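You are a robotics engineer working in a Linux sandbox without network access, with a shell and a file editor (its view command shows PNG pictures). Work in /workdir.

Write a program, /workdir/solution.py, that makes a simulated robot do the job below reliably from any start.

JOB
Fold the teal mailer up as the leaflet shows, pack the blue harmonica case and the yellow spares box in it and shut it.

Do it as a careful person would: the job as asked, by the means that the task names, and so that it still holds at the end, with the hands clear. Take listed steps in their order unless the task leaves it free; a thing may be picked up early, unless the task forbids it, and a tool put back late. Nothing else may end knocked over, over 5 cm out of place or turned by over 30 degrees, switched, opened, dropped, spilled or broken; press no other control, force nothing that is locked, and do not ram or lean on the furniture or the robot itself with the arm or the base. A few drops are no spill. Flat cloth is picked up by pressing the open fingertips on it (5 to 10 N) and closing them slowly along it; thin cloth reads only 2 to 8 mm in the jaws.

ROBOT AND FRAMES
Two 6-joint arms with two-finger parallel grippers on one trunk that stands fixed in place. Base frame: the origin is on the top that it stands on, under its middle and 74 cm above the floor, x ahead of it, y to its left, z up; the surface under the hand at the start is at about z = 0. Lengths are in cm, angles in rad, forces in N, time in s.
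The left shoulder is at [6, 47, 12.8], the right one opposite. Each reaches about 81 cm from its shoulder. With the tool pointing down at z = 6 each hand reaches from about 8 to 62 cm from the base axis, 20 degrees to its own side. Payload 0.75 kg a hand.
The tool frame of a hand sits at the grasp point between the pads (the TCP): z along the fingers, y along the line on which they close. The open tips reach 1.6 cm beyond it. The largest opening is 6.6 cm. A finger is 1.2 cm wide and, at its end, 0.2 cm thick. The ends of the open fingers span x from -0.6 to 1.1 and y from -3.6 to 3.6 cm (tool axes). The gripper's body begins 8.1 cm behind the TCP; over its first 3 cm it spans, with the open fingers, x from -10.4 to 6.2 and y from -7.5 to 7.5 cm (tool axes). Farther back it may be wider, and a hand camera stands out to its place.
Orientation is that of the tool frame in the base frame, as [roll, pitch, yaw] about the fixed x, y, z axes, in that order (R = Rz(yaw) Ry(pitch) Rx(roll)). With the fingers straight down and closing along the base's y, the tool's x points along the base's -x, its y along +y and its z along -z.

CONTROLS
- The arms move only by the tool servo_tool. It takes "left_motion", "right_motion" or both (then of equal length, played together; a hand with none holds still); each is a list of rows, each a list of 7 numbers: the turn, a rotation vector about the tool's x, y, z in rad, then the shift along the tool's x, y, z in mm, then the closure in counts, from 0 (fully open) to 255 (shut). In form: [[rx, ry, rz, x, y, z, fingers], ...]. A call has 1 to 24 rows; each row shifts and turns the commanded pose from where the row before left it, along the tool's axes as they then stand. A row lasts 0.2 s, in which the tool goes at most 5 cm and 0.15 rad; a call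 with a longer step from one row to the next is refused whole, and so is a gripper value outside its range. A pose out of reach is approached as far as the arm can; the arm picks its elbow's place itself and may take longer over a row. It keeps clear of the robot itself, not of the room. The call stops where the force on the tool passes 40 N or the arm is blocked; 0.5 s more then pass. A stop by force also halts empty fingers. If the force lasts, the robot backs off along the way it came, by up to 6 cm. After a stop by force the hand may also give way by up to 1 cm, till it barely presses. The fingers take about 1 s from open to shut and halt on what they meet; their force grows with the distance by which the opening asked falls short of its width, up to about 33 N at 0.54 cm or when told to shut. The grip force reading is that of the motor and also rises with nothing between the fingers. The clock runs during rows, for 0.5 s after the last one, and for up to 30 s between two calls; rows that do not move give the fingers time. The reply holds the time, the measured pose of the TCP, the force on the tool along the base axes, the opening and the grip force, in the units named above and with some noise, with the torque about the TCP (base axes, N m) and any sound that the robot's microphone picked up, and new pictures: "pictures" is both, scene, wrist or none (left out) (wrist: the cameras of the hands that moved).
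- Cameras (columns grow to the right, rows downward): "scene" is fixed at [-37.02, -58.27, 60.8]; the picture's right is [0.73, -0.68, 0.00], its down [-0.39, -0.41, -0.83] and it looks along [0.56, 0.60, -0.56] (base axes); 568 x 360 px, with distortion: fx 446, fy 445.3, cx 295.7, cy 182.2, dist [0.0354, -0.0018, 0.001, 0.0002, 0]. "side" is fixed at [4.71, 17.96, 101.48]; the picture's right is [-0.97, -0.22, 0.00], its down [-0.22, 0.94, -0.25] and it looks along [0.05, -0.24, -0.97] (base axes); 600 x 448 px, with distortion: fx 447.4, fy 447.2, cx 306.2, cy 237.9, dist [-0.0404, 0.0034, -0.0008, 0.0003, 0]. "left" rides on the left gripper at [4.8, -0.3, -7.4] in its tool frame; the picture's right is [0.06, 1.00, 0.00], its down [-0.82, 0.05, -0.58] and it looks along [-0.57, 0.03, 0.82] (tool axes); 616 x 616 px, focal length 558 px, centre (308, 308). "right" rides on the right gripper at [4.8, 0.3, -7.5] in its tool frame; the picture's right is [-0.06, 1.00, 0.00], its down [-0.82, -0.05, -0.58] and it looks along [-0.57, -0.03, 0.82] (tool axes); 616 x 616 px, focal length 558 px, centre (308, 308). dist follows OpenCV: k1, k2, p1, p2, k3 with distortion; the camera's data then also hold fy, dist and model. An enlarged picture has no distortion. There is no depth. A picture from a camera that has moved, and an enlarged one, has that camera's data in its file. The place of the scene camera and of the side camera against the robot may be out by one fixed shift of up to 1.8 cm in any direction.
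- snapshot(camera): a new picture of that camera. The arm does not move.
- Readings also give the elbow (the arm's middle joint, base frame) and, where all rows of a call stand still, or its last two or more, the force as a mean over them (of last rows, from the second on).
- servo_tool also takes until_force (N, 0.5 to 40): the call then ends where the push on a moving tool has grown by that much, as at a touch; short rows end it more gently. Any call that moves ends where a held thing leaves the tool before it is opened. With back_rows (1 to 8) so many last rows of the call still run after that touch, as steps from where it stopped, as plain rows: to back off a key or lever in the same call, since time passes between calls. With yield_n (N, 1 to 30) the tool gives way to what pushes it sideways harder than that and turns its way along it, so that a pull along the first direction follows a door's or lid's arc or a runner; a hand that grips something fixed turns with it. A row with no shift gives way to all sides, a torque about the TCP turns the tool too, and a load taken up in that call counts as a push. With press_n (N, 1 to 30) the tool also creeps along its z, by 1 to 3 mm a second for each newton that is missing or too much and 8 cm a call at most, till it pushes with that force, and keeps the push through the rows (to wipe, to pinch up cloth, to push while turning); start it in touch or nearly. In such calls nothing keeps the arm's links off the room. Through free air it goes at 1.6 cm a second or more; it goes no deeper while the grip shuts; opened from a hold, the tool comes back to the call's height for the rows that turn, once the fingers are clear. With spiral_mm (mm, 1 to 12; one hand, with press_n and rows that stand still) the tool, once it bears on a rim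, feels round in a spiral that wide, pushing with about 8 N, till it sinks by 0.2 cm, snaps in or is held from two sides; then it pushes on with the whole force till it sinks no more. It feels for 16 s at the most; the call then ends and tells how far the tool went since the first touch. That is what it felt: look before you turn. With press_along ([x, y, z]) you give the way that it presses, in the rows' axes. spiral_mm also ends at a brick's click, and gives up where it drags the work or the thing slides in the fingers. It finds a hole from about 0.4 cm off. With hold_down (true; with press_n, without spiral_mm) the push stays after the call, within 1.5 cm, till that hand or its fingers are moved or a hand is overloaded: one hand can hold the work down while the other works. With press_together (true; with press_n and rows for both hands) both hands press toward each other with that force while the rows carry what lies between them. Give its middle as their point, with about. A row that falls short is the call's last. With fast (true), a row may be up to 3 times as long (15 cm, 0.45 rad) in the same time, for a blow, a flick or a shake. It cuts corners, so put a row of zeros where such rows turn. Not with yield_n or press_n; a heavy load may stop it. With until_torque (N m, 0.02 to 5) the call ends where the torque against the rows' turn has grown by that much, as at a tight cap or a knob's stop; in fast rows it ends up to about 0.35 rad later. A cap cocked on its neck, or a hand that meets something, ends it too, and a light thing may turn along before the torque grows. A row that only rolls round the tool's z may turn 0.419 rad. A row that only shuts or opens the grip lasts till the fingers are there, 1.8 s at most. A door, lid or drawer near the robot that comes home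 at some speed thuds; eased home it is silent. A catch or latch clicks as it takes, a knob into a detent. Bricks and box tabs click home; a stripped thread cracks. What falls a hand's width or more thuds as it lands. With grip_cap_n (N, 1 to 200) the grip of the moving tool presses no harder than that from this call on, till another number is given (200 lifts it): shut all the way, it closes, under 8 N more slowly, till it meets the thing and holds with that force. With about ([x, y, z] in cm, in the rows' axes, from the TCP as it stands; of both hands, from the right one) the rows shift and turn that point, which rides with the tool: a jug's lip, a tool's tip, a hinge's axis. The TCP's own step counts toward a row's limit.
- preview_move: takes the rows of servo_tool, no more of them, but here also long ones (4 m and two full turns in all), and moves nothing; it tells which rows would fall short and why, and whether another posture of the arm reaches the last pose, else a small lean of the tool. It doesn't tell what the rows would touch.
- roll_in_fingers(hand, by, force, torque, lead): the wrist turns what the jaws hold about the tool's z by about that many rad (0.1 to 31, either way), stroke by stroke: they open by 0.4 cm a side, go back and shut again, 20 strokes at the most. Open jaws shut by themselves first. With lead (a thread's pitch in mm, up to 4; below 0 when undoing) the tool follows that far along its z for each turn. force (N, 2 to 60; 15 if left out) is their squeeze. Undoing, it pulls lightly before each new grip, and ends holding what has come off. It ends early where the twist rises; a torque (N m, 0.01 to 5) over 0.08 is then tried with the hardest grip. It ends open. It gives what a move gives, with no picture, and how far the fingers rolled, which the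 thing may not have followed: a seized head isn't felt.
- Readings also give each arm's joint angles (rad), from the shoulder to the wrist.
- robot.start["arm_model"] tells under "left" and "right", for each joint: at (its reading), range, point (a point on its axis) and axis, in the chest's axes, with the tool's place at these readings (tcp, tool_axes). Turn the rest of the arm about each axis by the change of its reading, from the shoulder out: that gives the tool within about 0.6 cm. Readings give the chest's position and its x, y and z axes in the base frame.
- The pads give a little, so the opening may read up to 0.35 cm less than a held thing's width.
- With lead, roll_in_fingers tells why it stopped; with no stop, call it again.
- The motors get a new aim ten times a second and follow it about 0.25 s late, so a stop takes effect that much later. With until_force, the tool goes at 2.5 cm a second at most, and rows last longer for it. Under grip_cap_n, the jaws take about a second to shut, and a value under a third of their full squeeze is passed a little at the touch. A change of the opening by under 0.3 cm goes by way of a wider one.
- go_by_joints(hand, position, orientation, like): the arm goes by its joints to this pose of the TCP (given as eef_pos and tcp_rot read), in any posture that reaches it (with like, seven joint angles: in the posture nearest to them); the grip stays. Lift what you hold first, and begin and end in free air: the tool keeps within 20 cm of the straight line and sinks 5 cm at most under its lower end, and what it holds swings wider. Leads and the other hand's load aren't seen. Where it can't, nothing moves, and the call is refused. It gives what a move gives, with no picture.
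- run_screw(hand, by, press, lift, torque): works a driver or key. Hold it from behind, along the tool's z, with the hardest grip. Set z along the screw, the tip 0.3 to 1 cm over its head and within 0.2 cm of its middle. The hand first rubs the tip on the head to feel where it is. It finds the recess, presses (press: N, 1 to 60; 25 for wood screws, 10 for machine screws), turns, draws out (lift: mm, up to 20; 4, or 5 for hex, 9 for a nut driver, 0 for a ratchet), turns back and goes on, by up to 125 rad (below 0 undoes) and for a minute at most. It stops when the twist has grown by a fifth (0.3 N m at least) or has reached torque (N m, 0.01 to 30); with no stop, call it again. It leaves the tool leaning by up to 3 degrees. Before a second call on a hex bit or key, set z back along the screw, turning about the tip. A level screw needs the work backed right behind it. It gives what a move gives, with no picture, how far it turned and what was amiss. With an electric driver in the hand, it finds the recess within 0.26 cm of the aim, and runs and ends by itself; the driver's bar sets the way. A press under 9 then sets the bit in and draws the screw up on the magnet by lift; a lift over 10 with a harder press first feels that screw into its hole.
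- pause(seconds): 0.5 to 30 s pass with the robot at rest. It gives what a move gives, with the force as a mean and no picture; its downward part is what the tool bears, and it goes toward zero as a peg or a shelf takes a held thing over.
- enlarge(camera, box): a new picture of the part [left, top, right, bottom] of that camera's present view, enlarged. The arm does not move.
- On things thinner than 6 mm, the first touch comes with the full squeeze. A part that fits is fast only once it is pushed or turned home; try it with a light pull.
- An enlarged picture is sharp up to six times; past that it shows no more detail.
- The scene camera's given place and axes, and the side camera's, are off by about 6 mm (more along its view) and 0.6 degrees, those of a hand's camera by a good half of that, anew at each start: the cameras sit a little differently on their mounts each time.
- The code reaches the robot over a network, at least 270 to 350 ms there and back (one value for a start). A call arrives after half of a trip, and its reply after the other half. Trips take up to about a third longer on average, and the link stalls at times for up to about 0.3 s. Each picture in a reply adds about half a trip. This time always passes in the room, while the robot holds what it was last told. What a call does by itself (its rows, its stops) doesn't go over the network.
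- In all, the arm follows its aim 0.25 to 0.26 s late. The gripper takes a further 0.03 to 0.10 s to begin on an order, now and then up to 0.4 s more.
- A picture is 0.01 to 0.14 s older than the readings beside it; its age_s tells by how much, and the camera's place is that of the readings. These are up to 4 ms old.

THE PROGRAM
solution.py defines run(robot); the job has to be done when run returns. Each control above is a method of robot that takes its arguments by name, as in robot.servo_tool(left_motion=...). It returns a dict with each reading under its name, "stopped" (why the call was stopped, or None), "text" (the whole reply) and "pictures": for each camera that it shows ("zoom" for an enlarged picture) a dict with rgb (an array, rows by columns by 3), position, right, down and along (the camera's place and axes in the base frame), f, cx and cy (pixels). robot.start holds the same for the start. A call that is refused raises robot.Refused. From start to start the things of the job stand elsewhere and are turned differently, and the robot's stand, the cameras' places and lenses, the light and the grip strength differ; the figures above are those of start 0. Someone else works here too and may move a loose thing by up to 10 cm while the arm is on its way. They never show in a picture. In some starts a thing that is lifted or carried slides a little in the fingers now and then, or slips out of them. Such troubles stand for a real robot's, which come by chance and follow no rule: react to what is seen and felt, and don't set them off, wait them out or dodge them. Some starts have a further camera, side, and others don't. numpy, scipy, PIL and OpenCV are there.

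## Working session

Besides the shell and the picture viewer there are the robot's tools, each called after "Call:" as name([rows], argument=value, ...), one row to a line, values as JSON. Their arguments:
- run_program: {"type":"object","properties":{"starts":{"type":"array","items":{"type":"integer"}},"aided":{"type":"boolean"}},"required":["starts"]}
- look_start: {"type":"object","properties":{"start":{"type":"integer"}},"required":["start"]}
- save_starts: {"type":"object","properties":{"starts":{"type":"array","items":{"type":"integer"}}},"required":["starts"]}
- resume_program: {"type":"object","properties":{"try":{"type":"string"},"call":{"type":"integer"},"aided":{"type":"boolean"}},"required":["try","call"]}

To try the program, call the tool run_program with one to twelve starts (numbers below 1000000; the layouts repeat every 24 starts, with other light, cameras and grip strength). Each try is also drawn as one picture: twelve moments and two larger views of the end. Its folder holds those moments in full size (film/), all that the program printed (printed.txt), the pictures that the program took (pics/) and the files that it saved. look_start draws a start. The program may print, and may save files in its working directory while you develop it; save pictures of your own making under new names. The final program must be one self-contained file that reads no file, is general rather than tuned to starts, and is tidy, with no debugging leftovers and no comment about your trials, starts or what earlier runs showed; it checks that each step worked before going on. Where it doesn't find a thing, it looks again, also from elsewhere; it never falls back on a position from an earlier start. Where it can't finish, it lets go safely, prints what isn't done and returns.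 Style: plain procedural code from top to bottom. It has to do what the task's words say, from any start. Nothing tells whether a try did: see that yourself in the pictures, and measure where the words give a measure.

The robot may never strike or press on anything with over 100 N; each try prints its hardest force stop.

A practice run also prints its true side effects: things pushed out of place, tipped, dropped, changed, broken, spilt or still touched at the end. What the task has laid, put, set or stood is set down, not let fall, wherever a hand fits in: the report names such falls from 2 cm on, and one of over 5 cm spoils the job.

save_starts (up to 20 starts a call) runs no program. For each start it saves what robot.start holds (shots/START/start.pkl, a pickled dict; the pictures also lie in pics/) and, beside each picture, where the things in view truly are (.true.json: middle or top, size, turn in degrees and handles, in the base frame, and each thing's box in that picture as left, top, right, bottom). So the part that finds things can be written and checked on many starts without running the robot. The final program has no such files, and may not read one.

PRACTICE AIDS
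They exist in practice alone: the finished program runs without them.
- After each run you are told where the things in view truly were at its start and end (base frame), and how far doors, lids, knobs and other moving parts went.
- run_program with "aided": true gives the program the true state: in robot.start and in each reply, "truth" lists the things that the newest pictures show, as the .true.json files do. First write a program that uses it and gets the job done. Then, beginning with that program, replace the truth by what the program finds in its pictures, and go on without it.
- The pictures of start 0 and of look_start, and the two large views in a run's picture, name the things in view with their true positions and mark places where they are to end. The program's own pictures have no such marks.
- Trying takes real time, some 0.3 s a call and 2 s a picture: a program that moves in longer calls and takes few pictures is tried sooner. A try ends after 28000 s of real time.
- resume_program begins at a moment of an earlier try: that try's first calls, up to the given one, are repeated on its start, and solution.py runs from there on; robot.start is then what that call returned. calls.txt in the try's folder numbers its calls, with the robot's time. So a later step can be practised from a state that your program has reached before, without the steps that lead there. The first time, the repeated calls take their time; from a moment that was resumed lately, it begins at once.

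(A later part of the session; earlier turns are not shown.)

```bash
cd /workdir && cat src/c_arm.py src/d_way.py
```

```text
# ---------------------------------------------------------------- the arms

TIP, OPEN = 1.6, 6.6
UPPER_ARM, ELBOW_KINK, FOREARM, HAND = np.hypot(30, 6), np.arctan2(6, 30), 30.0, 21.6
LOW = np.array([-3.054, -1.815, 0.035, -3.054, -1.832, -3.054])
HIGH = np.array([3.054, 1.221, 3.106, 3.054, 2.199, 3.054])
SLACK = np.array([2.5, 17, 7, 3.5, 4, 3.5]) / 1000
STIFFNESS = np.array([145, 200, 330, 100, 133, 30]) * 100.0
ARM = {hand: {} for hand in HANDS}
LAST = {}


def shoulder(hand):
    return np.array([6, 47 * SIDE[hand], 12.8])


def forward(hand, q):
    """Fingertips, tool axes, and a point on and the axis of each joint."""
    m = -SIDE[hand]
    base = turn_z(m * q[0])
    upper = base @ turn_y(q[1])
    elbow = shoulder(hand) + upper @ [6, 0, 30]
    fore = upper @ turn_y(q[2] - np.pi / 2)
    wrist = elbow + FOREARM * fore[:, 0]
    rolled = fore @ turn_x(m * q[3])
    bent = rolled @ turn_y(q[4])
    R = bent @ turn_x(m * q[5]) @ turn_y(np.pi / 2)
    points = [shoulder(hand), shoulder(hand), elbow, wrist, wrist, wrist]
    axes = [m * base[:, 2], base[:, 1], base[:, 1], m * fore[:, 0], rolled[:, 1], m * bent[:, 0]]
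    return wrist + HAND * R[:, 2], R, np.array(points), np.array(axes)


def inverse(hand, tip, R, near=None):
    """Joint angles for that pose; of the two postures of the wrist the one nearer to `near`."""
    m = -SIDE[hand]
    w = tip - HAND * R[:, 2] - shoulder(hand)
    d = min(np.linalg.norm(w), UPPER_ARM + FOREARM - 0.01)
    yaw = np.arctan2(w[1], w[0])
    rise = np.arccos((UPPER_ARM ** 2 + d * d - FOREARM ** 2) / (2 * UPPER_ARM * d))
    q1 = np.arctan2(np.hypot(w[0], w[1]), w[2]) - rise - ELBOW_KINK
    q2 = np.pi - np.arccos((UPPER_ARM ** 2 + FOREARM ** 2 - d * d) / (2 * UPPER_ARM * FOREARM)) + ELBOW_KINK
    M = (turn_z(yaw) @ turn_y(q1 + q2 - np.pi / 2)).T @ R @ turn_y(-np.pi / 2)
    both = [np.array([m * yaw, q1, q2, m * np.arctan2(s * M[1, 0], -s * M[2, 0]),
                      s * np.arccos(np.clip(M[0, 0], -1, 1)), m * np.arctan2(s * M[0, 1], s * M[0, 2])])
            for s in (1, -1)]
    return both[0] if near is None else min(both, key=lambda q: np.abs(q - near).sum())


def read_joints(hand, reply=None):
    reply = reply or LAST
    R = Rotation.from_euler('xyz', reply[hand + '_tcp_rot']).as_matrix()
    return inverse(hand, reply[hand + '_eef_pos'] + TIP * R[:, 2], R, np.delete(reply[hand + '_joint angles'], 2))


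def hand_pose(hand):
    """Where the hand truly is: the readings, with the joints' zero errors taken out."""
    return forward(hand, read_joints(hand) + ARM[hand]['zero'])[:2]


def take_over(hand, opening):
    """Go on from where the arm is read to be."""
    arm, q = ARM[hand], read_joints(hand)
    arm.update(sent=forward(hand, q)[:2], q=q + arm['zero'], aim=(*hand_pose(hand), opening, np.zeros(3)),
               lag=np.zeros(6), travel=np.zeros(6), trim=np.zeros(6))


def wake(robot):
    LAST.update(robot.start)
    for hand in HANDS:
        ARM[hand].update(zero=np.zeros(6), sag=np.zeros(6))
        take_over(hand, OPEN)


def command_for(hand, aim):
    """The pose to ask for: the aim, led by as much as friction, sag and the wanted push will hold the arm back."""
    arm = ARM[hand]
    tip, R, _, push = aim
    q = inverse(hand, tip, R, arm['q'])
    step = q - arm['q']
    lag = np.clip(arm['lag'] + step / 0.002, -1, 1)
    travel = np.where(np.abs(lag) < 1, 0, arm['travel'] * (lag == arm['lag']) + np.abs(step))
    trim = arm['trim'] * np.exp(-np.abs(step).max() / 0.3) * np.clip(1 - np.abs(lag - arm['lag']), 0, 1)
    _, _, points, axes = forward(hand, q)
    strain = np.sum(axes * np.cross(tip - points, push), axis=1) / STIFFNESS
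    arm.update(q=q, aim=aim, lag=lag, travel=travel, trim=trim)
    return forward(hand, q - arm['zero'] + SLACK * lag + trim + arm['sag'] + strain)[:2]


def rows_for(aims):
    """The rows that take the hands to their next aims: one, or as many as the step's length needs."""
    steps, rows = {}, {}
    for hand, aim in aims.items():
        tip0, R0 = ARM[hand]['sent']
        tip1, R1 = ARM[hand]['sent'] = command_for(hand, aim)
        steps[hand] = turn_between(R0, R1), R0.T @ (tip1 - TIP * R1[:, 2] - tip0 + TIP * R0[:, 2])
    n = 1 + int(max(max(np.linalg.norm(a) / 0.148, np.linalg.norm(b) / 4.9) for a, b in steps.values()))
    for hand, (swing, shift) in steps.items():
        fingers = round(255 * (1 - aims[hand][2] / OPEN))
        rows[hand] = [[float(x) for x in (*(swing / n), *(turn(-swing * i / n) @ shift * 10 / n), fingers)]
                      for i in range(n)]
    return rows


def play(robot, tracks, **options):
    """Send each hand's aims, a row apart. False if the robot stopped on the way."""
    rows = {hand: [] for hand in tracks}
    for aims in zip(*tracks.values()):
        for hand, more in rows_for(dict(zip(tracks, aims))).items():
            rows[hand] += more
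    LAST['heard'] = ''
    for first in range(0, max(map(len, rows.values())), 24):
        LAST.update(robot.servo_tool(**{h + '_motion': r[first:first + 24] for h, r in rows.items()}, **options))
        LAST['heard'] += LAST['text']
        if LAST['stopped'] or 'out of reach' in LAST['text']:
            for hand in tracks:
                take_over(hand, OPEN * (1 - rows[hand][first][6] / 255))
            return False
    for hand in tracks:
        arm = ARM[hand]
        if not arm['aim'][3].any():
            miss = arm['q'] - arm['zero'] - read_joints(hand)
            gain = np.where(arm['travel'] > 0.015, [.3, .6, .4, .2, .3, .2], 0)
            arm['sag'] = np.clip(arm['sag'] + gain * miss, -0.02, 0.02)
    return True


def between(hand, start, q0, goal, by_joints):
    """The poses from one aim to the next, as a function of the share gone."""
    q1 = inverse(hand, *goal[:2])
    swing = turn_between(start[1], goal[1])
    return lambda t: (start[0] + t * (goal[0] - start[0]),
                      forward(hand, q0 + t * (q1 - q0))[1] if by_joints else start[1] @ turn(t * swing),
                      goal[2], start[3] + t * (goal[3] - start[3]))


def move(robot, ways, speed=15, by_joints=False, **options):
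    """Take each hand through its list of aims (tips, axes, opening, push), in step with the other hand."""
    tracks = {hand: [ARM[hand]['aim']] for hand in ways}
    for k in range(max(map(len, ways.values()))):
        paths, rows = {}, 1
        for hand, way in ways.items():
            start, goal = tracks[hand][-1], way[min(k, len(way) - 1)]
            paths[hand] = between(hand, start, inverse(hand, *start[:2]), goal, by_joints)
            axes = [paths[hand](t)[1] for t in np.linspace(0, 1, 9)]
            swing = 8 * max(np.linalg.norm(turn_between(a, b)) for a, b in zip(axes, axes[1:]))
            rows = max(rows, np.linalg.norm(goal[0] - start[0]) / (0.2 * speed), swing / 0.115)
        rows = int(np.ceil(rows - 1e-6))
        for hand in ways:
            tracks[hand] += [paths[hand](i / rows) for i in range(1, rows + 1)]
    return play(robot, {hand: track[1:] for hand, track in tracks.items()}, **options)


def settle(robot, *hands, within=0.15):
    """Work off what the arms still miss their aims by."""
    for _ in range(3):
        off = [h for h in hands if np.linalg.norm(hand_pose(h)[0] - ARM[h]['aim'][0]) > within]
        if not off:
            return
        for hand in off:
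            arm = ARM[hand]
            miss = arm['q'] - arm['zero'] - read_joints(hand)
            lag = np.where(np.abs(miss) > 0.002, np.sign(miss), arm['lag'])
            arm.update(trim=np.where(np.abs(lag - arm['lag']) < 0.5, arm['trim'] + 0.9 * miss, 0), lag=lag)
        play(robot, {hand: [ARM[hand]['aim']] * 2 for hand in off})


def aim_at(point, R, opening=0.0, push=(0, 0, 0), finger=0, place=None):
    """An aim from figures in the mailer's axes; with `finger` (1 or -1) the point is that finger's tip."""
    B, origin = box_frame(place)
    return origin + B @ (point - R @ [0.3, finger * (opening / 2 + 0.1), 0]), B @ R, opening, B @ push


def shifted(hand, shift, opening=None):
    """The hand's present aim, moved along the base's axes and without any push."""
    tip, R, now, _ = ARM[hand]['aim']
    return tip + shift, R, now if opening is None else opening, np.zeros(3)



# ---------------------------------------------------------------- free ways

ROOM = {'leaflet': (np.array([1., 0]), 40.0)}
KEEP_OUT = np.array([[(-8, 14, -9), (28, 38, 3.2)],       # where the tray with the goods may stand
                     [(17, 32, -9), (52, 58, 15)],        # the bench's left end
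                     [(17, -90, -9), (52, -49, 6)]])      # the bench's right end


def shell(x, y, back, step=1.3):
    """Points on the faces of a block, in tool axes from the fingertips."""
    grid = np.stack(np.meshgrid(*[np.linspace(a, b, 2 + int((b - a) / step)) for a, b in (x, y, back)],
                                indexing='ij'), -1)
    outside = np.ones(grid.shape[:3], bool)
    outside[1:-1, 1:-1, 1:-1] = False
    return grid[outside] * [1, 1, -1]


GRIPPER = np.vstack([shell((-2.3, 2.3), (-7.5, 7.5), (9.2, 11.3)), shell((4.1, 6.2), (-1.5, 1.5), (8.7, 10.5)),
                     shell((-11.7, -6.5), (-2.2, 2.2), (11.2, 15.3), 2), shell((-6, -3), (-2.2, 2.2), (11.5, 13), 2),
                     shell((-4, 2.5), (-3.5, 3.5), (12, 23), 2.5)])
FINGER = np.array([(x, y, -back) for back, thick in ((0, 0.15), (1.3, 0.7), (2.7, 1.3), (4, 1.85), (5.5, 2.4), (7, 2.6))
                   for x in (-0.2 - 0.35 * back, 0.85 + 0.28 * back) for y in (0, thick)])


def hand_points(hand, q, opening):
    tip, R, joints, axes = forward(hand, q)
    finger = FINGER + [0, opening / 2, 0]
    ring = [3.3 * (cosd(a) * axes[2] + sind(a) * np.cross(axes[2], axes[3])) for a in range(0, 360, 60)]
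    forearm = (np.linspace(joints[2], joints[3], 10)[:, None] + ring).reshape(-1, 3)
    return np.vstack([tip + np.vstack([finger, finger * [1, -1, 1], GRIPPER]) @ R.T, forearm])


def gaps_to_card(points):
    B, origin = box_frame()
    points, gaps = (points - origin) @ B, np.full(len(points), 4.0)
    for name, (R, t) in panel_frames(BOX['folds']).items():
        close = np.flatnonzero(np.abs((points - t) @ R[:, 2]) < 4)
        local, edges = (points[close] - t) @ R, HULLS[name]
        beside = np.max(local[:, :2] @ edges[:, :2].T + edges[:, 2], axis=1, initial=0)
        gaps[close] = np.minimum(gaps[close], np.hypot(beside, local[:, 2]))
    return gaps


def clearances(hand, aims):
    """For each aim, how near the hand comes to the card, the room, the other arm or the end of a joint."""
    joints = np.array([inverse(hand, *aim[:2]) for aim in aims])
    P = np.vstack([hand_points(hand, q, aim[2]) for q, aim in zip(joints, aims)])
    x, y, z = P.T
    other = ARM[OTHER[hand]]
    normal, edge = ROOM['leaflet']
    gaps = np.min([
        z, gaps_to_card(P),
        np.hypot(x + 0.27 * np.maximum(z - 8, 0), y) - np.where(z < 10, 6, 3.5),
        np.hypot(x - 6, np.abs(y) - 47) - np.where(z < 3, 11, np.where(z < 20, 7.5, -9)),
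        np.max([y - 19, z - 27, edge + 0.55 * z - P[:, :2] @ normal], axis=0),
        *[np.maximum(low - P, P - high).max(axis=1) for low, high in KEEP_OUT],
        cKDTree(hand_points(OTHER[hand], other['q'], other['aim'][2])).query(P, distance_upper_bound=6)[0] - 1.5,
    ], axis=0).reshape(len(aims), -1).min(axis=1)
    stretch = [np.linalg.norm(forward(hand, q)[0] - aim[0]) for q, aim in zip(joints, aims)]
    return np.min([gaps, 15 * np.minimum(joints - LOW, HIGH - joints).min(axis=1), 12 * (joints[:, 4] - 0.1),
                   12 * (2.85 - joints[:, 2]), 4 - 20 * np.array(stretch)], axis=0)


def toll(gaps):
    return 1 + 1000 * np.exp(-3 * np.maximum(gaps, -0.5))


def free_way(hand, goal):
    """The cheapest way over a net of poses round both ends; nearness to anything makes a stretch dear."""
    start = (*ARM[hand]['aim'][:3], np.zeros(3))
    B, s = box_frame()[0], SIDE[hand]
    turning = between(hand, start, inverse(hand, *start[:2]), goal, True)
    near = [B @ d for d in ((0, 0, 4), (0, 5 * s, 2), (-4, 0, 3))]
    far = [B @ d for d in ((0, 0, 10), (0, 9 * s, 6), (-6, 0, 11), (-5, 7 * s, 11), (0, 15 * s, 9), (5, 9 * s, 12),
                           (-3, 3 * s, 19))]
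    poses = []
    for end in (start, goal):
        poses += [(end[0] + d, *end[1:]) for d in near + [-7 * end[1][:, 2]]]
        poses += [(end[0] + d, turning(t)[1], *end[2:]) for d in far for t in (0, 0.5, 1)]
    poses = [start, goal] + [pose for pose, gap in zip(poses, clearances(hand, poses)) if gap > 0.6]
    joints, tips = np.array([inverse(hand, *pose[:2]) for pose in poses]), np.array([pose[0] for pose in poses])
    lengths = 1 + np.linalg.norm(tips[:, None] - tips, axis=2) + 10 * np.abs(joints[:, None] - joints)[..., 3:].max(axis=2)
    costs, known = lengths.copy(), set()
    while True:
        after, route = dijkstra(costs, indices=1, return_predecessors=True)[1], [0]
        while route[-1] != 1:
            route.append(after[route[-1]])
        fresh = [leg for leg in zip(route, route[1:]) if leg not in known]
        if not fresh:
            return [poses[k] for k in route[1:]]
        a, b = fresh[-(len(known) % 2)]
        path = between(hand, poses[a], joints[a], poses[b], True)
        shares = np.linspace(0, 1, 2 + int(lengths[a, b] / 1.6), endpoint=False)
        costs[a, b] = costs[b, a] = lengths[a, b] * toll(clearances(hand, [path(t + shares[1] / 2) for t in shares])).mean()
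        known.add((a, b))


def travel(robot, hand, goal):
    return move(robot, {hand: free_way(hand, goal)}, speed=20, by_joints=True)
```

```bash
cd /workdir && cat dev/harness.py dev/prim.py dev/e12.py dry.py
```

```text
# ---- development harness
import pickle, copy, sys, traceback, time
np.set_printoptions(precision=2, suppress=True, linewidth=200)
DQ9={'left':np.radians([0.53,0.64,-0.75,-1.99,0.57,1.57]),'right':np.radians([-0.47,0.48,-0.31,-0.33,1.38,-2.16])}
TRUTH={}; LOG=[]; DEV={}
STATE=[k for k in ('ARM','BOX','TRUTH','DEV','CAL','ROOM') if k in globals()]
TN={'back wall':'back','front wall':'front','lid':'lid','tuck flap':'tuck'}
for s_ in HANDS:
    for a_,b_ in (('back ear',)*2,('front ear',)*2,('lid wing','wing'),('outer wall','outer'),('wall top','top'),('inner wall','inner')): TN[f'{s_} {a_}']=f'{s_} {b_}'
def angles(r):
    s=''
    for t in sorted(r.get('truth',[]),key=lambda t:t['name']):
        if t['name']=='teal mailer': s+=f" box{t['centre']} yaw{t['yaw']+90:.0f}"+(f" tilt{t['tilt']}" if t['tilt'] else '')
        elif 'now' in t and abs(t['now'])>=1.5: s+=' '+''.join(w[0] for w in t['name'].split()[2:]).upper()+f"={t['now']:.0f}"
    return s
class Logged:
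    def __init__(s,robot,n=0): s.r=robot; s.start=robot.start; s.Refused=robot.Refused; s.n=n
    def __getattr__(s,name):
        f=getattr(s.r,name)
        def call(**kw):
            st=[fr for fr in traceback.extract_stack()[:-1] if fr.name not in ('play','move','<listcomp>','<dictcomp>')]
            tag='/'.join(fr.name for fr in st[-2:] if fr.name not in('run','main'))+f':{st[-1].lineno}'
            DEV['tag']=tag
            r=f(**kw); s.n+=1
            for t in r.get('truth',[]) if r.get('pictures') else []: TRUTH[t['name']]=t
            LOG.append(dict(n=s.n,tag=tag,r=r,aim={h:ARM[h]['aim'] for h in HANDS},box=copy.deepcopy(BOX)))
            line=f"{s.n} t={r.get('clock')} {tag}"
            if name=='servo_tool':
                LAST.update(r); B,c=box_frame()
                for h in HANDS:
                    if h+'_motion' in kw:
                        p,R=hand_pose(h); e=B.T@(p-ARM[h]['aim'][0]); p=B.T@(p+0.3*R[:,0]-c)
                        f1=lambda v,d:' '.join(f'{x:.{d}f}' for x in v)
                        line+=f" | {h[0]} {f1(p,1)} e {f1(e*10,0)} F {f1(r[h+'_ft_force'],0)} w {r[h+'_width']:.2f}"
                line+=' '+' '.join(l for l in r['text'].split('\n') if not l.startswith(('left_','right_','chest','clock','stops so far','left joints','right joints')))
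            if r.get('pictures'): line+=' '+str(kw.get('camera',''))+angles(r)
            if not DEV.get('quiet'): print(line)
            return r
        return call
def mark(robot,name):
    LOG.append(dict(mark=name,n=robot.n,state=copy.deepcopy({k:globals()[k] for k in STATE})))
    print(f'=== mark {name} at call {robot.n}')
def zoom(robot,P=(3,0,4),rad=20,cam='side'):
    B,o=box_frame(); P=o+B@P
    c=DEV['cams'][cam]; d=P-c['position']; z=d@c['along']; q=[c['cx']+c['f']*(d@c['right'])/z,c['cy']+c['f']*(d@c['down'])/z]
    k=rad*c['f']/np.linalg.norm(d); H,W=c['rgb'].shape[:2]
    return robot.enlarge(camera=cam,box=[int(np.clip(q[0]-k*1.3,0,W-20)),int(np.clip(q[1]-k*0.9,0,H-20)),int(np.clip(q[0]+k*1.3,20,W)),int(np.clip(q[1]+k*0.9,20,H))])
def true_box():
    t=TRUTH['teal mailer']; BOX['place']=np.array([*t['centre'][:2],t['yaw']+90.])
def run(robot):
    robot=Logged(robot); stage=None
    if RESUME:
        import glob
        e=[e for e in pickle.load(open(glob.glob(f'/workdir/runs/{RESUME[0]}*/log.pkl')[0],'rb')) if e.get('mark')==RESUME[1]][-1]
        for k,v in e['state'].items(): globals()[k].update(v)
        LAST.update(robot.start); robot.n=e['n']; stage=RESUME[1]; LOG.append(e)
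    else:
        DEV['cams']=robot.start['pictures']; TRUTH.update({t['name']:t for t in robot.start.get('truth',[])}); wake(robot)
        LOG.append(dict(n=0,tag='start',r=robot.start))
    try:
        names=[f.__name__ for f in STEPS]
        for f in STEPS[names.index(stage)+1 if stage else 0:]:
            f(robot); mark(robot,f.__name__)
    except Exception: traceback.print_exc(file=sys.stdout)
    finally:
        if not DEV.get('dry'): pickle.dump(LOG,open('log.pkl','wb')); print('\n'*3000)
def V(*a): return np.array(a,float)
def see(robot,*a):
    zoom(robot,*a)
    if not DEV.get('dry'):
        true_box()
        for k,n in TN.items():
            if 'teal mailer '+k in [t['name'] for t in LOG[-1]['r']['truth']]: BOX['folds'][n]=TRUTH['teal mailer '+k]['now']
def F(**k):
    f=dict(BOX['folds']); f.update({a.replace('_',' '):b for a,b in k.items()}); return f
def at(aim,folds):
    if DEV.get('dry'): DEV.setdefault('ff',{})[tuple(np.round(aim[0],4))]=folds
    return aim
def hold(robot,h,uv,R,force=9,w=OPEN):
    travel(robot,h,aim_at(V(*uv,1.5),R,w)); settle(robot,h,within=0.4)
    move(robot,{h:[aim_at(V(*uv,0.35),R,w),aim_at(V(*uv,0.35),R,w,V(0,0,-force))]},speed=3)
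END={'back':1,'front':-1}
def flap_aim(hinge,az,roll):
    def A(a,r,el,w,dz=0,F=0,shut=False):
        R=lean(az,el,roll); tip,R,_,push=aim_at(V(*hinge,0.05+dz)+r*V(cosd(az)*cosd(a),sind(az)*cosd(a),sind(a)),R,w,V(0,0,-F),-np.sign(R[2,1]))
        return tip,R,0 if shut else w,push
    return A
def width(h,dry): return dry if DEV.get('dry') else LAST[h+'_width']
def pry(robot,h,A,r,cap=6,el=80):
    travel(robot,h,A(0,r+0.7,el,OPEN,3)); move(robot,{h:[A(0,r+0.7,el,OPEN,1)]}); settle(robot,h,within=0.25)
    move(robot,{h:[A(0,r+0.7,el,OPEN,0,3),A(0,r-0.1,el,OPEN,0,2)]},speed=3)
    move(robot,{h:[A(0,r-0.3,el,5.0,0,2,True)]*2},speed=1,grip_cap_n=cap)
    if width(h,5)<3.8:
        print('PRY missed'); move(robot,{h:[A(0,r+1,el,OPEN,0.5)]*3},speed=3,grip_cap_n=200); return True
    move(robot,{h:[A(a,r-0.35+a/150,el,5.0,0,0,True) for a in (3,12,24,36,48,50,50,50)]},speed=15)
    ok=width(h,5)>0.12
    move(robot,{h:[A(50,r+0.7,el,OPEN)]*2},speed=5,grip_cap_n=200)
    return ok
def shovel(robot,h,A,r):
    move(robot,{h:[A(0,r+1.1,48,OPEN,3),A(0,r+1.1,48,OPEN,0.45)]},by_joints=True); settle(robot,h,within=0.25); zoom(robot)
    return move(robot,{h:[A(0,r-1.1,48,OPEN,0.45)]+[A(a,r-1.1,48,OPEN) for a in (20,35,48)]+[A(48,r-2.4,50,3.5)]},speed=4)
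def grab(robot,h,A,r,pinch):
    for k in range(3):
        if pry(robot,h,A,r) and shovel(robot,h,A,r):
            move(robot,{h:pinch},speed=3)
            if width(h,0.3)>0.1: return
        print('PRY failed'); see(robot)
    assert 0
def setup(robot):
    true_box()
    for h in HANDS: ARM[h]['zero']=DQ9[h]; take_over(h,OPEN)
    Rh=lean(-90,80,0)
    travel(robot,'left',aim_at(V(9,17,8),lean(90,65,90),OPEN))
    hold(robot,'right',(0,0),Rh)
    BOX['place']=V(9,-16,0)
    move(robot,{'right':[aim_at(V(0,0,0.35),Rh,OPEN,V(0,0,-11))]},speed=5)
    hold(robot,'right',(9.5,-5),Rh); see(robot)
ROLL={'back':90,'front':90}
def ear(wall,bw,e,phi,w=0,f=0,out=0):
    d=END[wall]; n=f'left {wall} ear'; folds=F(**{wall:bw,n:e}); R=panel_frames(folds)[n][0]@lean(90-d*phi,0,ROLL[wall])
    return at(aim_at(on_panel(n,folds,V(9*d,12.8,-0.25*abs(f)))-out*R[:,2],R,w,finger=f),folds)
def pinch_ear(robot,wall,phi,e=55):
    A=flap_aim((9,10),90,90); E=lambda *a:ear(wall,*a); f=-np.sign(lean(90,45,ROLL[wall])[2,1])
    grab(robot,'left',A,5.2,[E(0,e,0,3.5,f)]+[E(0,e,phi,w,f) for w in (3.5,2.5,1.5,0.6)]+[E(0,e,phi)]*3)
def back_up(robot):
    pinch_ear(robot,'back',40)
    travel(robot,'right',aim_at(V(12,-19,7),lean(-60,60,0)))
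    move(robot,{'left':[ear('back',b,55-b/6.5,40) for b in range(5,66,5)]},speed=4); BOX['folds']['back']=65
def carry(robot):
    ROOM['leaflet']=(V(1,0),44.); wall='back'; E=lambda b:np.interp(b,[65,90,110,130,150],[0,-15,-32,-45,-50])
    BOX['place']=place=V(27.3,-18,6); BOX['folds'].update({'back':65,'left back ear':45})
    move(robot,{'left':[ear('back',65,45,40)]+[ear('back',65,e,40) for e in range(40,-1,-5)],'right':[shifted('right',V(0,-2,6))]},speed=8)
    move(robot,{'left':[ear(wall,x,E(x),40) for x in range(68,161,4)]},speed=5); BOX['folds'].update({wall:143,'left back ear':-40}); BOX['place']=place+V(-2.8,0.6,-11); see(robot)
    P=lambda a,up=0:at(aim_at(on_panel(wall,{wall:a},V(HALF_U+5.8,-4,-0.25))+V(0,0,up),lean(-60,65,-30)),F(**{wall:a}))
    travel(robot,'right',P(141,2)); move(robot,{'right':[P(157)]},speed=3); zoom(robot); robot.pause(seconds=2)
    move(robot,{'right':[P(143,3)]},speed=6); hold(robot,'right',(1,-17.3),lean(-55,52,0),11,0)
    BOX['place']=place+V(-1,0.2,-4)
    move(robot,{'left':[ear(wall,x,E(x),40) for x in range(152,127,-4)]},speed=5,grip_cap_n=10); zoom(robot)
    move(robot,{'left':[ear(wall,x,E(x),40) for x in range(124,107,-4)]},speed=5,grip_cap_n=4); zoom(robot)
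    move(robot,{'left':[ear(wall,x,E(x),40,w) for x,w in ((106,0.6),(102,1),(98,1.5),(94,2),(90,3),(90,4))]+[ear(wall,90,-15,40,4,out=5)]},speed=5,grip_cap_n=200)
    BOX['folds'].update({wall:86,'left back ear':-10}); BOX['place']=place+V(-3,0.6,-11); see(robot)
def front_lift(robot):
    R=lean(88,40,0); A=lambda u,v,z,F=0:aim_at(V(u,v,z),R,OPEN,V(0,0,-F))
    move(robot,{'left':[A(4.5,13,3.5),A(3.3,9.8,0.9)]},speed=6); settle(robot,'left',within=0.3)
    move(robot,{'left':[A(2.5,9.8,0.7),A(2.5,9.8,0.35),A(2.5,9.8,0.35,11)]},speed=3); see(robot)
    for k in range(3):
        ok=pry(robot,'right',flap_aim((-HALF_U,7.5),180,90),WALL); see(robot)
        if ok: break
    BOX['folds']['front']=23
def front_up(robot):
    def P(a,force=0,out=0):
        R=lean(240,65,120); b=max(a,95); E=lambda a:V(-cosd(a),0,sind(a))
        return at(aim_at(V(-HALF_U,7,0.15)+WALL*E(a)-1.2*E(b)+(0.3+out)*E(b-90),R,0,force*E(a+90)),F(front=max(a,28)))
    hold(robot,'left',(0,16.6),lean(90,48,0),11); see(robot)
    travel(robot,'right',P(30,out=2))
    move(robot,{'right':[P(12,out=0.7)]},speed=6); settle(robot,'right',within=0.3)
    assert move(robot,{'right':[P(a) for a in range(20,151,5)]},speed=6); zoom(robot)
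    move(robot,{'right':[P(150,force=12)]}); robot.pause(seconds=6); zoom(robot)
    move(robot,{'right':[P(a) for a in range(150,84,-10)]+[P(80,out=1.5)]},speed=8); BOX['folds'].update({'front':87,'left front ear':0}); see(robot)
def hold_front(robot,h):
    s=SIDE[h]; A=lambda z,w,du=0:aim_at(V(-HALF_U+du,s*5.5,z),lean(s*90,70,180),w)
    travel(robot,h,A(9.5,3.5,-0.6)); move(robot,{h:[A(5,3.5,-0.4),A(4.8,3.5)]},speed=6); settle(robot,h,within=0.2)
    move(robot,{h:[A(4.8,w) for w in (2.5,1.5,0.6,0,0)]+[A(4.6,0)]}); BOX['folds']['front']=90; see(robot); assert width(h,1)>0.1
SWEEP={'left back':[[70, 45, -40], [90, 40, -15], [95, 45, 0], [95, 50, 20], [120, 50, 10], [140, 50, -10]],
       'left front':[[135, 65, 30], [130, 55, 35], [145, 50, 10], [130, 50, 35], [120, 50, 45], [120, 60, 55]]}
def sweep_aim(side,wall,e,l=3.9,up=0):
    d=END[wall]; n=f'{side} {wall} ear'; f=dict(BOX['folds']); f[n]=e
    R=lean(*[np.interp(e,[-30,5,40,75,110,150],c) for c in zip(*SWEEP[f'{side} {wall}'])])
    return at(aim_at(on_panel(n,f,V(d*(HALF_U+np.interp(e,[-30,35,95],[2,2,3.5])),SIDE[side]*(EAR_V+l),-0.5))+V(0,0,up),R),f if e>0 else F())
def sweep(robot,side,wall):
    S=lambda *a,**k:sweep_aim(side,wall,*a,**k)
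    travel(robot,side,S(-35))
    move(robot,{side:[S(e) for e in range(-10,71,10)]},speed=6); zoom(robot)
    move(robot,{side:[S(e) for e in range(80,151,10)]},speed=6); robot.pause(seconds=3); zoom(robot)
    move(robot,{side:[S(e) for e in range(140,59,-20)]},speed=8); BOX['folds'][f'{side} {wall} ear']=80; see(robot)
def left_ears(robot):
    hold_front(robot,'right'); travel(robot,'left',aim_at(V(2,22,8),lean(75,55,0)))
    BOX['place']=V(23,-18,0); move(robot,{'right':[aim_at(V(-HALF_U,-5.5,4.6),lean(-90,70,180))]},speed=5); settle(robot,'right'); see(robot)
    sweep(robot,'left','back'); sweep(robot,'left','front')
def raise_side(robot):
    h='left'; s=1; A=flap_aim((-3,s*18.3),s*90,s*90)
    def W(o,i,w=0,f=0,out=0):
        fo=F(**{h+' outer':o,h+' top':i/2,h+' inner':i/2}); R=lean(s*90,o+i,s*90)
        return at(aim_at(on_panel(h+' inner',fo,V(-3,s*23.1,-0.25*f))-out*R[:,2],R,w,finger=-f*np.sign(R[2,1])),fo)
    grab(robot,h,A,7.35,[W(0,50,w,1) for w in (3.5,2.5,1.5,0.6)]+[W(0,50)]*3); zoom(robot)
    move(robot,{h:[W(o,50-0.5*o) for o in range(5,71,5)]+[W(70,15)]*5},speed=6); zoom(robot)
    move(robot,{h:[W(60,18),W(50,20),W(45,22)]+[W(45,22,2.5)]*3+[W(45,22,2.5,out=4)]},speed=6); BOX['folds'].update({h+' outer':38,h+' top':20,h+' inner':0}); see(robot)
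def nudge(robot):
    def N(wall,a):
        h,v,R={'back':(11.5,10.5,lean(60,40,-50)),'front':(6.3,7,lean(165,63,40))}[wall]
        return at(aim_at(on_panel(wall,{wall:a},V(END[wall]*(HALF_U+h),v,-0.45)),R),F(**{wall:max(a,75)}))
    for wall in ['back']:
        travel(robot,'left',N(wall,58)); move(robot,{'left':[N(wall,a) for a in (75,92)]},speed=4); zoom(robot); move(robot,{'left':[N(wall,70)]},speed=6); BOX['folds'][wall]=86
    see(robot)
def roll_aim(h,o,b,l=4.3,off=0.25,zo=3.1):
    s=SIDE[h]; top=min(0.6*b,70); fo=F(**{h+' outer':o,h+' top':top,h+' inner':b-top}); p=on_panel(h+' inner',fo,V(-1.5,s*(18.3+l),-off))
    dv,dz=10.55-s*p[1],p[2]-zo
    el,w=(np.interp(o+b,[50,110,150,185],[64,52,52,47]),OPEN) if b<100 else (np.degrees(np.arctan2(dv,dz)),min(OPEN,np.hypot(dv,dz)-0.2))
    R=lean(s*90,el,-s*90)
    return at(aim_at(p,R,w,finger=-np.sign(R[1,1]*s)),fo)
def roll1(robot):
    h='left'; A=lambda *a,**k:roll_aim(h,*a,**k)
    travel(robot,h,A(30,20,off=1))
    move(robot,{h:[A(o,20) for o in range(40,91,10)]+[A(90,b) for b in range(30,101,10)]},speed=5); zoom(robot)
def roll2(robot):
    h='left'; s=1; A=lambda *a,**k:roll_aim(h,*a,**k)
    for bs in ((110,120,130,140),(146,152,158),(162,)):
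        move(robot,{h:[A(90,b) for b in bs]},speed=2)
    zoom(robot)
    def C(el,w,z=1.3,shut=False):
        R=lean(s*90,el,-s*90); a=aim_at(V(-1.3,s*10.6,z),R,w,finger=np.sign(R[1,1]*s)); return a[0],a[1],0 if shut else w,a[3]
    move(robot,{h:[C(75,OPEN,3.1)]*2+[C(90,OPEN,3.1),C(90,OPEN)]},speed=5); zoom(robot)
    for ws in ((5.5,4.5,3.5),(2.5,1.8)):
        move(robot,{h:[C(90,w) for w in ws]},speed=2); zoom(robot)
    move(robot,{h:[C(90,0.9,shut=True)]*2},speed=2); zoom(robot)
    move(robot,{h:[C(97,0.9,0.9,shut=True)]*2},speed=2); zoom(robot)
    move(robot,{h:[C(90,0.9,0.9,shut=True)]*2},speed=2); zoom(robot)
    move(robot,{h:[shifted(h,V(0,0,0),5)]*3}); see(robot)
STEPS=[setup,back_up,carry,front_lift,front_up,left_ears,raise_side,nudge,roll1,roll2]
"""dry run of solution.py with an ideal robot: reach and clearances for each call"""
import sys,pickle,json,glob,numpy as np
from scipy.spatial import cKDTree
G={}; exec(open('/workdir/solution.py').read(),G); globals().update({k:v for k,v in G.items() if not k.startswith('__')})
def grid(x,y,s,d=1.1):
    ax=[np.linspace(a,b,max(2,int((b-a)/d)+1)) for a,b in (x,y,s)]
    P=np.stack(np.meshgrid(*ax,indexing='ij'),-1); m=np.ones(P.shape[:3],bool); m[1:-1,1:-1,1:-1]=False
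    return P[m]*[1,1,-1]
PARTS={'rail':grid((-2.3,2.3),(-7.5,7.5),(9.2,11.3)),'cam':grid((4.1,6.2),(-1.5,1.5),(8.7,10.5)),'block':np.vstack([grid((-11.7,-6.5),(-2.2,2.2),(11.2,15.3)),grid((-6.5,-2),(-2.2,2.2),(11.5,13))]),'body':grid((-4,2.5),(-3.5,3.5),(11.3,23),1.6)}
def cloud(h,q,w):
    tip,R,pts,_=forward(h,q)
    out={k:tip+v@R.T for k,v in PARTS.items()}
    F=[]
    for s in (3,4,5,6,7,8):
        x0,x1=np.interp(s,[0,6.7,9],[-.2,-2.6,-2.3]),np.interp(s,[0,6.7,9],[.85,2.8,2.3]); y=np.interp(s,[0,4,5.5,7],[.15,1.85,2.4,2.6])
        F+=[[x,g*(w/2+yy),-s] for g in (1,-1) for x in (x0,0,x1) for yy in (0.1*s,y)]
    out['finger']=tip+np.array(F)@R.T
    d=unit(pts[3]-pts[2]); a=unit(np.cross(d,[0.01,0,1])); b=np.cross(d,a)
    out['fore']=np.array([pts[2]+d*t+3.3*(a*np.cos(k)+b*np.sin(k)) for t in np.arange(0,31,2.) for k in np.arange(0,6.2,.785)])
    return out
def panel_gap(P):
    B,o=box_frame(); P=(P-o)@B; best=(9,'')
    for n,(R,t) in panel_frames(BOX['folds']).items():
        L=(P-t)@R; poly=np.array(PANELS[n][3],np.float32); lo,hi=poly.min(0)-2,poly.max(0)+2
        for p in L[(np.abs(L[:,2])<2)&(L[:,:2]>lo).all(1)&(L[:,:2]<hi).all(1)]:
            d=np.hypot(max(0,-cv2.pointPolygonTest(poly,(float(p[0]),float(p[1])),True)),p[2])
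            best=min(best,(d,n))
    return best
class Dry:
    class Refused(Exception): pass
    def __init__(s,n):
        s.start=pickle.load(open(f'/workdir/shots/{n}/start.pkl','rb')); s.t=0
        s.start['truth']=[t for f in glob.glob(f'/workdir/shots/{n}/pics/*.true.json') for t in (lambda d:d if isinstance(d,list) else d.get('things',d.get('truth')))(json.load(open(f)))]
    def reply(s):
        r=dict(clock=round(s.t,1),stopped=None,text='',pictures={})
        for h in HANDS:
            q=ARM[h]['q']-ARM[h]['zero']; p,R=forward(h,q)[:2]
            r.update({h+'_eef_pos':p-TIP*R[:,2],h+'_tcp_rot':Rotation.from_matrix(R).as_euler('xyz'),h+'_joint angles':np.insert(q,2,0),h+'_ft_force':[0,0,0],h+'_width':ARM[h]['aim'][2],h+'_grip_force':0})
        return r
    def servo_tool(s,**kw):
        n=max(len(v) for v in ROWS.values()); s.t+=0.2*len(kw.get('left_motion') or kw['right_motion'])+0.9; W={}; keep=BOX['folds']
        def low(k,v,lim,what=''):
            if v<lim and (k not in W or v<W[k][0]): W[k]=(v,f'{what}@{i+1}/{n}')
        for i in range(n):
            C={}
            for h in HANDS:
                if ROWS[h]: BOX['folds']=dict(DEV.get('ff',{}).get(tuple(np.round(ROWS[h][i][1][0],4)),BOX['folds']))
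            for h in HANDS:
                q,aim,dq=ROWS[h][i] if ROWS[h] else (ARM[h]['q'],ARM[h]['aim'],0)
                C[h]=cloud(h,q,aim[2])
                if not ROWS[h]: continue
                m=np.minimum(q-LOW,HIGH-q); low(h[0]+' limit',m.min(),0.1,f'q{m.argmin()+1}'); low(h[0]+' q5',abs(q[4]),0.25); low(h[0]+' -jump',-dq,-0.4)
                low(h[0]+' -reach',-np.linalg.norm(forward(h,q)[0]-aim[0]),-0.01)
                low(h[0]+' -elbow',-q[2],-2.55)
                for k,P in C[h].items():
                    if k!='finger': low(h[0]+' table',P[:,2].min(),1.2,k)
                    low(h[0]+' mast',(np.hypot(P[:,0]+0.27*np.maximum(P[:,2]-8,0),P[:,1])-np.where(P[:,2]<9,5,2.2)).min(),3,k)
                    if k!='fore': low(h[0]+' base',(np.hypot(P[:,0]-6,np.abs(P[:,1])-47)-np.where(P[:,2]<3,10.5,7)).min(),3,k)
                    Q=P[(P[:,2]<28)&(P[:,1]<18)&(P[:,1]>-44)]
                    if len(Q): low(h[0]+' leaflet',(40+0.55*Q[:,2]-Q[:,0]).min(),1.5,k)
                    Q=P[(P[:,1]>11)&(P[:,0]<30)]
                    if len(Q) and k!='finger': low(h[0]+' goods',Q[:,2].min()-3.2,1.2,k)
                    d,nm=panel_gap(P)
                    if k!='finger': low(h[0]+' card',d,0.9,k+'-'+nm)
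            T=cKDTree(np.vstack(list(C['right'].values())))
            for k,P in C['left'].items(): low('arms',T.query(P)[0].min(),3,k)
        print(f"t={s.t:.0f} {DEV['tag']} "+' '.join(f"{h[0]}q{np.degrees(ARM[h]['q']).round().astype(int)}".replace('  ',' ').replace('  ',' ') for h in HANDS if ROWS[h] and VERB),'; '.join(f'{k} {v:.2f} {w}' for k,(v,w) in W.items())) if W or VERB else 0
        for h in HANDS: ROWS[h].clear()
        BOX['folds']=keep
        return s.reply()
    def __getattr__(s,name): return lambda **kw:s.reply()
ROWS={h:[] for h in HANDS}; VERB='-v' in sys.argv
def nr(h,aim,f=G['command_for']):
    q0=ARM[h]['q']; r=f(h,aim); ROWS[h].append((ARM[h]['q'],aim,np.abs(ARM[h]['q']-q0).max())); return r
G['command_for']=nr; G['RESUME']=None; DEV.update(dry=True,quiet=True)
tb=G['true_box']; G['true_box']=lambda:tb() if not BOX['place'].any() else None
if __name__=='__main__': run(Dry(int(sys.argv[1])))
def clear(h,a,fingers=False):
    q=inverse(h,*a[:2]); C=cloud(h,q,a[2]); P=np.vstack([v for k,v in C.items() if k!='finger']); T=np.vstack([v for k,v in C.items() if k not in('finger','fore')])
    Q=P[(P[:,1]>11)&(P[:,0]<30)]; L=P[(P[:,2]<28)&(P[:,1]<18)&(P[:,1]>-44)]
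    return dict(table=P[:,2].min(),goods=Q[:,2].min()-3.2 if len(Q) else 9,mast=(np.hypot(P[:,0]+0.27*np.maximum(P[:,2]-8,0),P[:,1])-np.where(P[:,2]<9,5,2.2)).min()-1.5,
      base=(np.hypot(T[:,0]-6,np.abs(T[:,1])-47)-np.where(T[:,2]<3,10.5,7)).min()-1.5,leaf=(40+0.55*L[:,2]-L[:,0]).min() if len(L) else 9,card=panel_gap(T)[0],
      q5=(abs(q[4])-0.1)*10,lim=np.minimum(q-LOW,HIGH-q).min()*10,elbow=(2.8-q[2])*10,reach=9-100*np.linalg.norm(forward(h,q)[0]-a[0]))
def worst(*ds): return min((round(float(v),1),k) for d in ds for k,v in d.items())

def clear_at(h,a):
    keep=BOX['folds']; BOX['folds']=DEV.get('ff',{}).get(tuple(np.round(a[0],4)),keep); d=clear(h,a); BOX['folds']=keep; return d
def show(h,aims,other=None):
    for a in aims:
        d=clear_at(h,a)
        if other is not None: d['arms']=apart(h,a,other)
        print('  ',np.degrees(inverse(h,*a[:2])).round().astype(int),*[f'{k} {v:.1f}' for k,v in d.items() if v<2.5])
def apart(h,a,b):
    return cKDTree(np.vstack(list(cloud(h,inverse(h,*a[:2]),a[2]).values()))).query(np.vstack(list(cloud(OTHER[h],inverse(OTHER[h],*b[:2]),b[2]).values())))[0].min()
def _sdf():
    out={}
    for n,p in PANELS.items():
        poly=np.array(p[3]); lo=poly.min(0)-4; sz=((poly.max(0)+4-lo)*10).astype(int)
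        m=np.ones(sz[::-1],np.uint8); cv2.fillPoly(m,[np.round((poly-lo)*10).astype(np.int32)],0); out[n]=(lo,cv2.distanceTransform(m,cv2.DIST_L2,5)/10)
    return out
SDF=_sdf(); _PF={}
def panel_gap(P):
    B,o=box_frame(); P=(P-o)@B; best=(4,''); key=tuple(sorted(BOX['folds'].items()))
    if key not in _PF: _PF[key]=panel_frames(BOX['folds'])
    for n,(R,t) in _PF[key].items():
        L=(P-t)@R; L=L[np.abs(L[:,2])<4]
        if not len(L): continue
        lo,D=SDF[n]; ij=np.clip(((L[:,:2]-lo)*10).astype(int),0,np.array(D.shape[::-1])-1)
        best=min(best,(float(np.hypot(D[ij[:,1],ij[:,0]],L[:,2]).min()),n))
    return best
def search(h,stages,azs,els,rolls,step=(31,16,31),cap=2.2):
    """stages: functions R -> clearance dict(s). Best bottleneck path over a grid of leans."""
    import itertools
    C=np.array(list(itertools.product(azs,els,rolls))); S=[]; Q=[]
    for f in stages:
        r=[f(lean(*c)) for c in C]; S.append([worst(*x[0]) for x in r]); Q.append(np.array([inverse(h,*x[1][:2]) for x in r]))
    sc=np.array([[min(v,cap) for v,_ in s] for s in S]); cost=np.exp(-2*sc)*300
    D=np.abs(C[:,None]-C[None]); ok=(D<=step).all(2); tot=cost[0]; back=[]
    for k in range(1,len(stages)):
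        dq=np.abs(Q[k-1][:,None]-Q[k][None]).max(2)
        M=tot[:,None]+np.where(ok&(dq<1.6),D.sum(2)/60,1e9); back.append(M.argmin(0)); tot=M.min(0)+cost[k]
    i=[int(tot.argmin())]
    for b in back[::-1]: i.insert(0,int(b[i[0]]))
    return [(tuple(int(x) for x in C[j]),S[k][j]) for k,j in enumerate(i)]
def best_hold(h,spots,work,w=0,z=0.35,n=5,azs=None,els=(50,60,70,80,90),rolls=range(-180,180,30)):
    T=cKDTree(np.vstack([hand_points(OTHER[h],inverse(OTHER[h],*a[:2]),a[2]) for a in work])); out=[]; keep=ARM[OTHER[h]].copy()
    ARM[OTHER[h]].update(q=np.array([-1.5,0,1,0,1,0]),aim=(0,0,0))
    C=[(uv,az,el,r) for uv in spots for az in (azs or SIDE[h]*np.arange(60,181,20)) for el in els for r in rolls]
    A=[aim_at(V(*uv,z),lean(az,el,r),w) for uv,az,el,r in C]; cl=clearances(h,A)
    for c,a,x in zip(C,A,cl):
        if x<-0.3: continue
        d=clear(h,a); d['arms']=T.query(hand_points(h,inverse(h,*a[:2]),w))[0].min()-1
        P=hand_points(h,inverse(h,*a[:2]),w)[:48]; d['fing']=gaps_to_card(P[P[:,2]>z+2.5]).min()+0.7
        out.append((worst(d),c[0],int(c[1]),c[2],c[3]))
    print(*sorted(out)[::-1][:n],sep='\n'); ARM[OTHER[h]].update(keep)

def finger_cloud(a,s0=2.5):
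    F=[]
    for s in np.arange(s0,9,0.8):
        x0,x1=np.interp(s,[0,6.7,9],[-.2,-2.6,-2.3]),np.interp(s,[0,6.7,9],[.85,2.8,2.3]); y=np.interp(s,[0,4,5.5,7],[.15,1.85,2.4,2.6])
        F+=[[x*(1 if yy==0 else 0.6),g*(a[2]/2+yy),-s] for g in (1,-1) for x in (x0,0,x1) for yy in (0,y)]
    return a[0]+np.array(F)@a[1].T
def full(h,a,folds,other=None,fing=0.9):
    keep=BOX['folds']; BOX['folds']=folds; d=clear(h,a)
    if fing is not None: d['fing']=panel_gap(finger_cloud(a))[0]+fing
    BOX['folds']=keep
    if other is not None: d['arms']=other.query(hand_points(h,inverse(h,*a[:2]),a[2])[::2],distance_upper_bound=8)[0].min()-1.5
    return d
def tree(h,a): return cKDTree(hand_points(h,inverse(h,*a[:2]),a[2]))
def tune(h,make,x0,places,other=None,iters=300,sig=12,seed=0,fing=0.9,wj=1.0):
    """make(x) -> list of (aim, folds); other() -> aim of the other hand."""
    rng=np.random.default_rng(seed); T={}
    def cost(x,show=False):
        c=0
        for i,p in enumerate(places):
            BOX['place']=V(*p)
            if i not in T: T[i]=tree(OTHER[h],other()) if other else None
            A=make(x); Q=np.array([inverse(h,*a[:2]) for a,_ in A]); c+=wj*(np.abs(np.diff(Q,axis=0)).max(1)**2).sum()*len(A)/10 if len(A)>1 else 0
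            D=[full(h,a,f,T[i],fing) for a,f in A]
            c+=np.mean([sum(30*np.exp(-2*max(v,-2))-min(v+2,0)*3000 for v in d.values()) for d in D])
            if show: print('  ',p,' '.join('%.1f%s'%worst(d) for d in D))
        if show: print('   q',*[np.degrees(q).round().astype(int) for q in Q[[0,len(Q)//2,-1]]])
        return c
    x=np.array(x0,float); c=cost(x)
    for k in range(iters):
        y=x+rng.normal(size=x.shape)*sig*(1-0.75*k/iters)*(rng.random(x.shape)<max(0.25,2/x.size))
        if x.ndim==2 and k%3==0: y=x+rng.normal(size=x.shape[1])*sig*(1-0.75*k/iters)*np.exp(-(np.arange(len(x))-rng.integers(len(x)))**2/2.)[:,None]
        d=cost(y)
        if d<c: x,c=y,d
    x=(np.round(x/5)*5 if cost(np.round(x/5)*5)<1.15*c else np.round(x)).astype(int); print(round(c,1),x.tolist()); cost(x,True); return x
```

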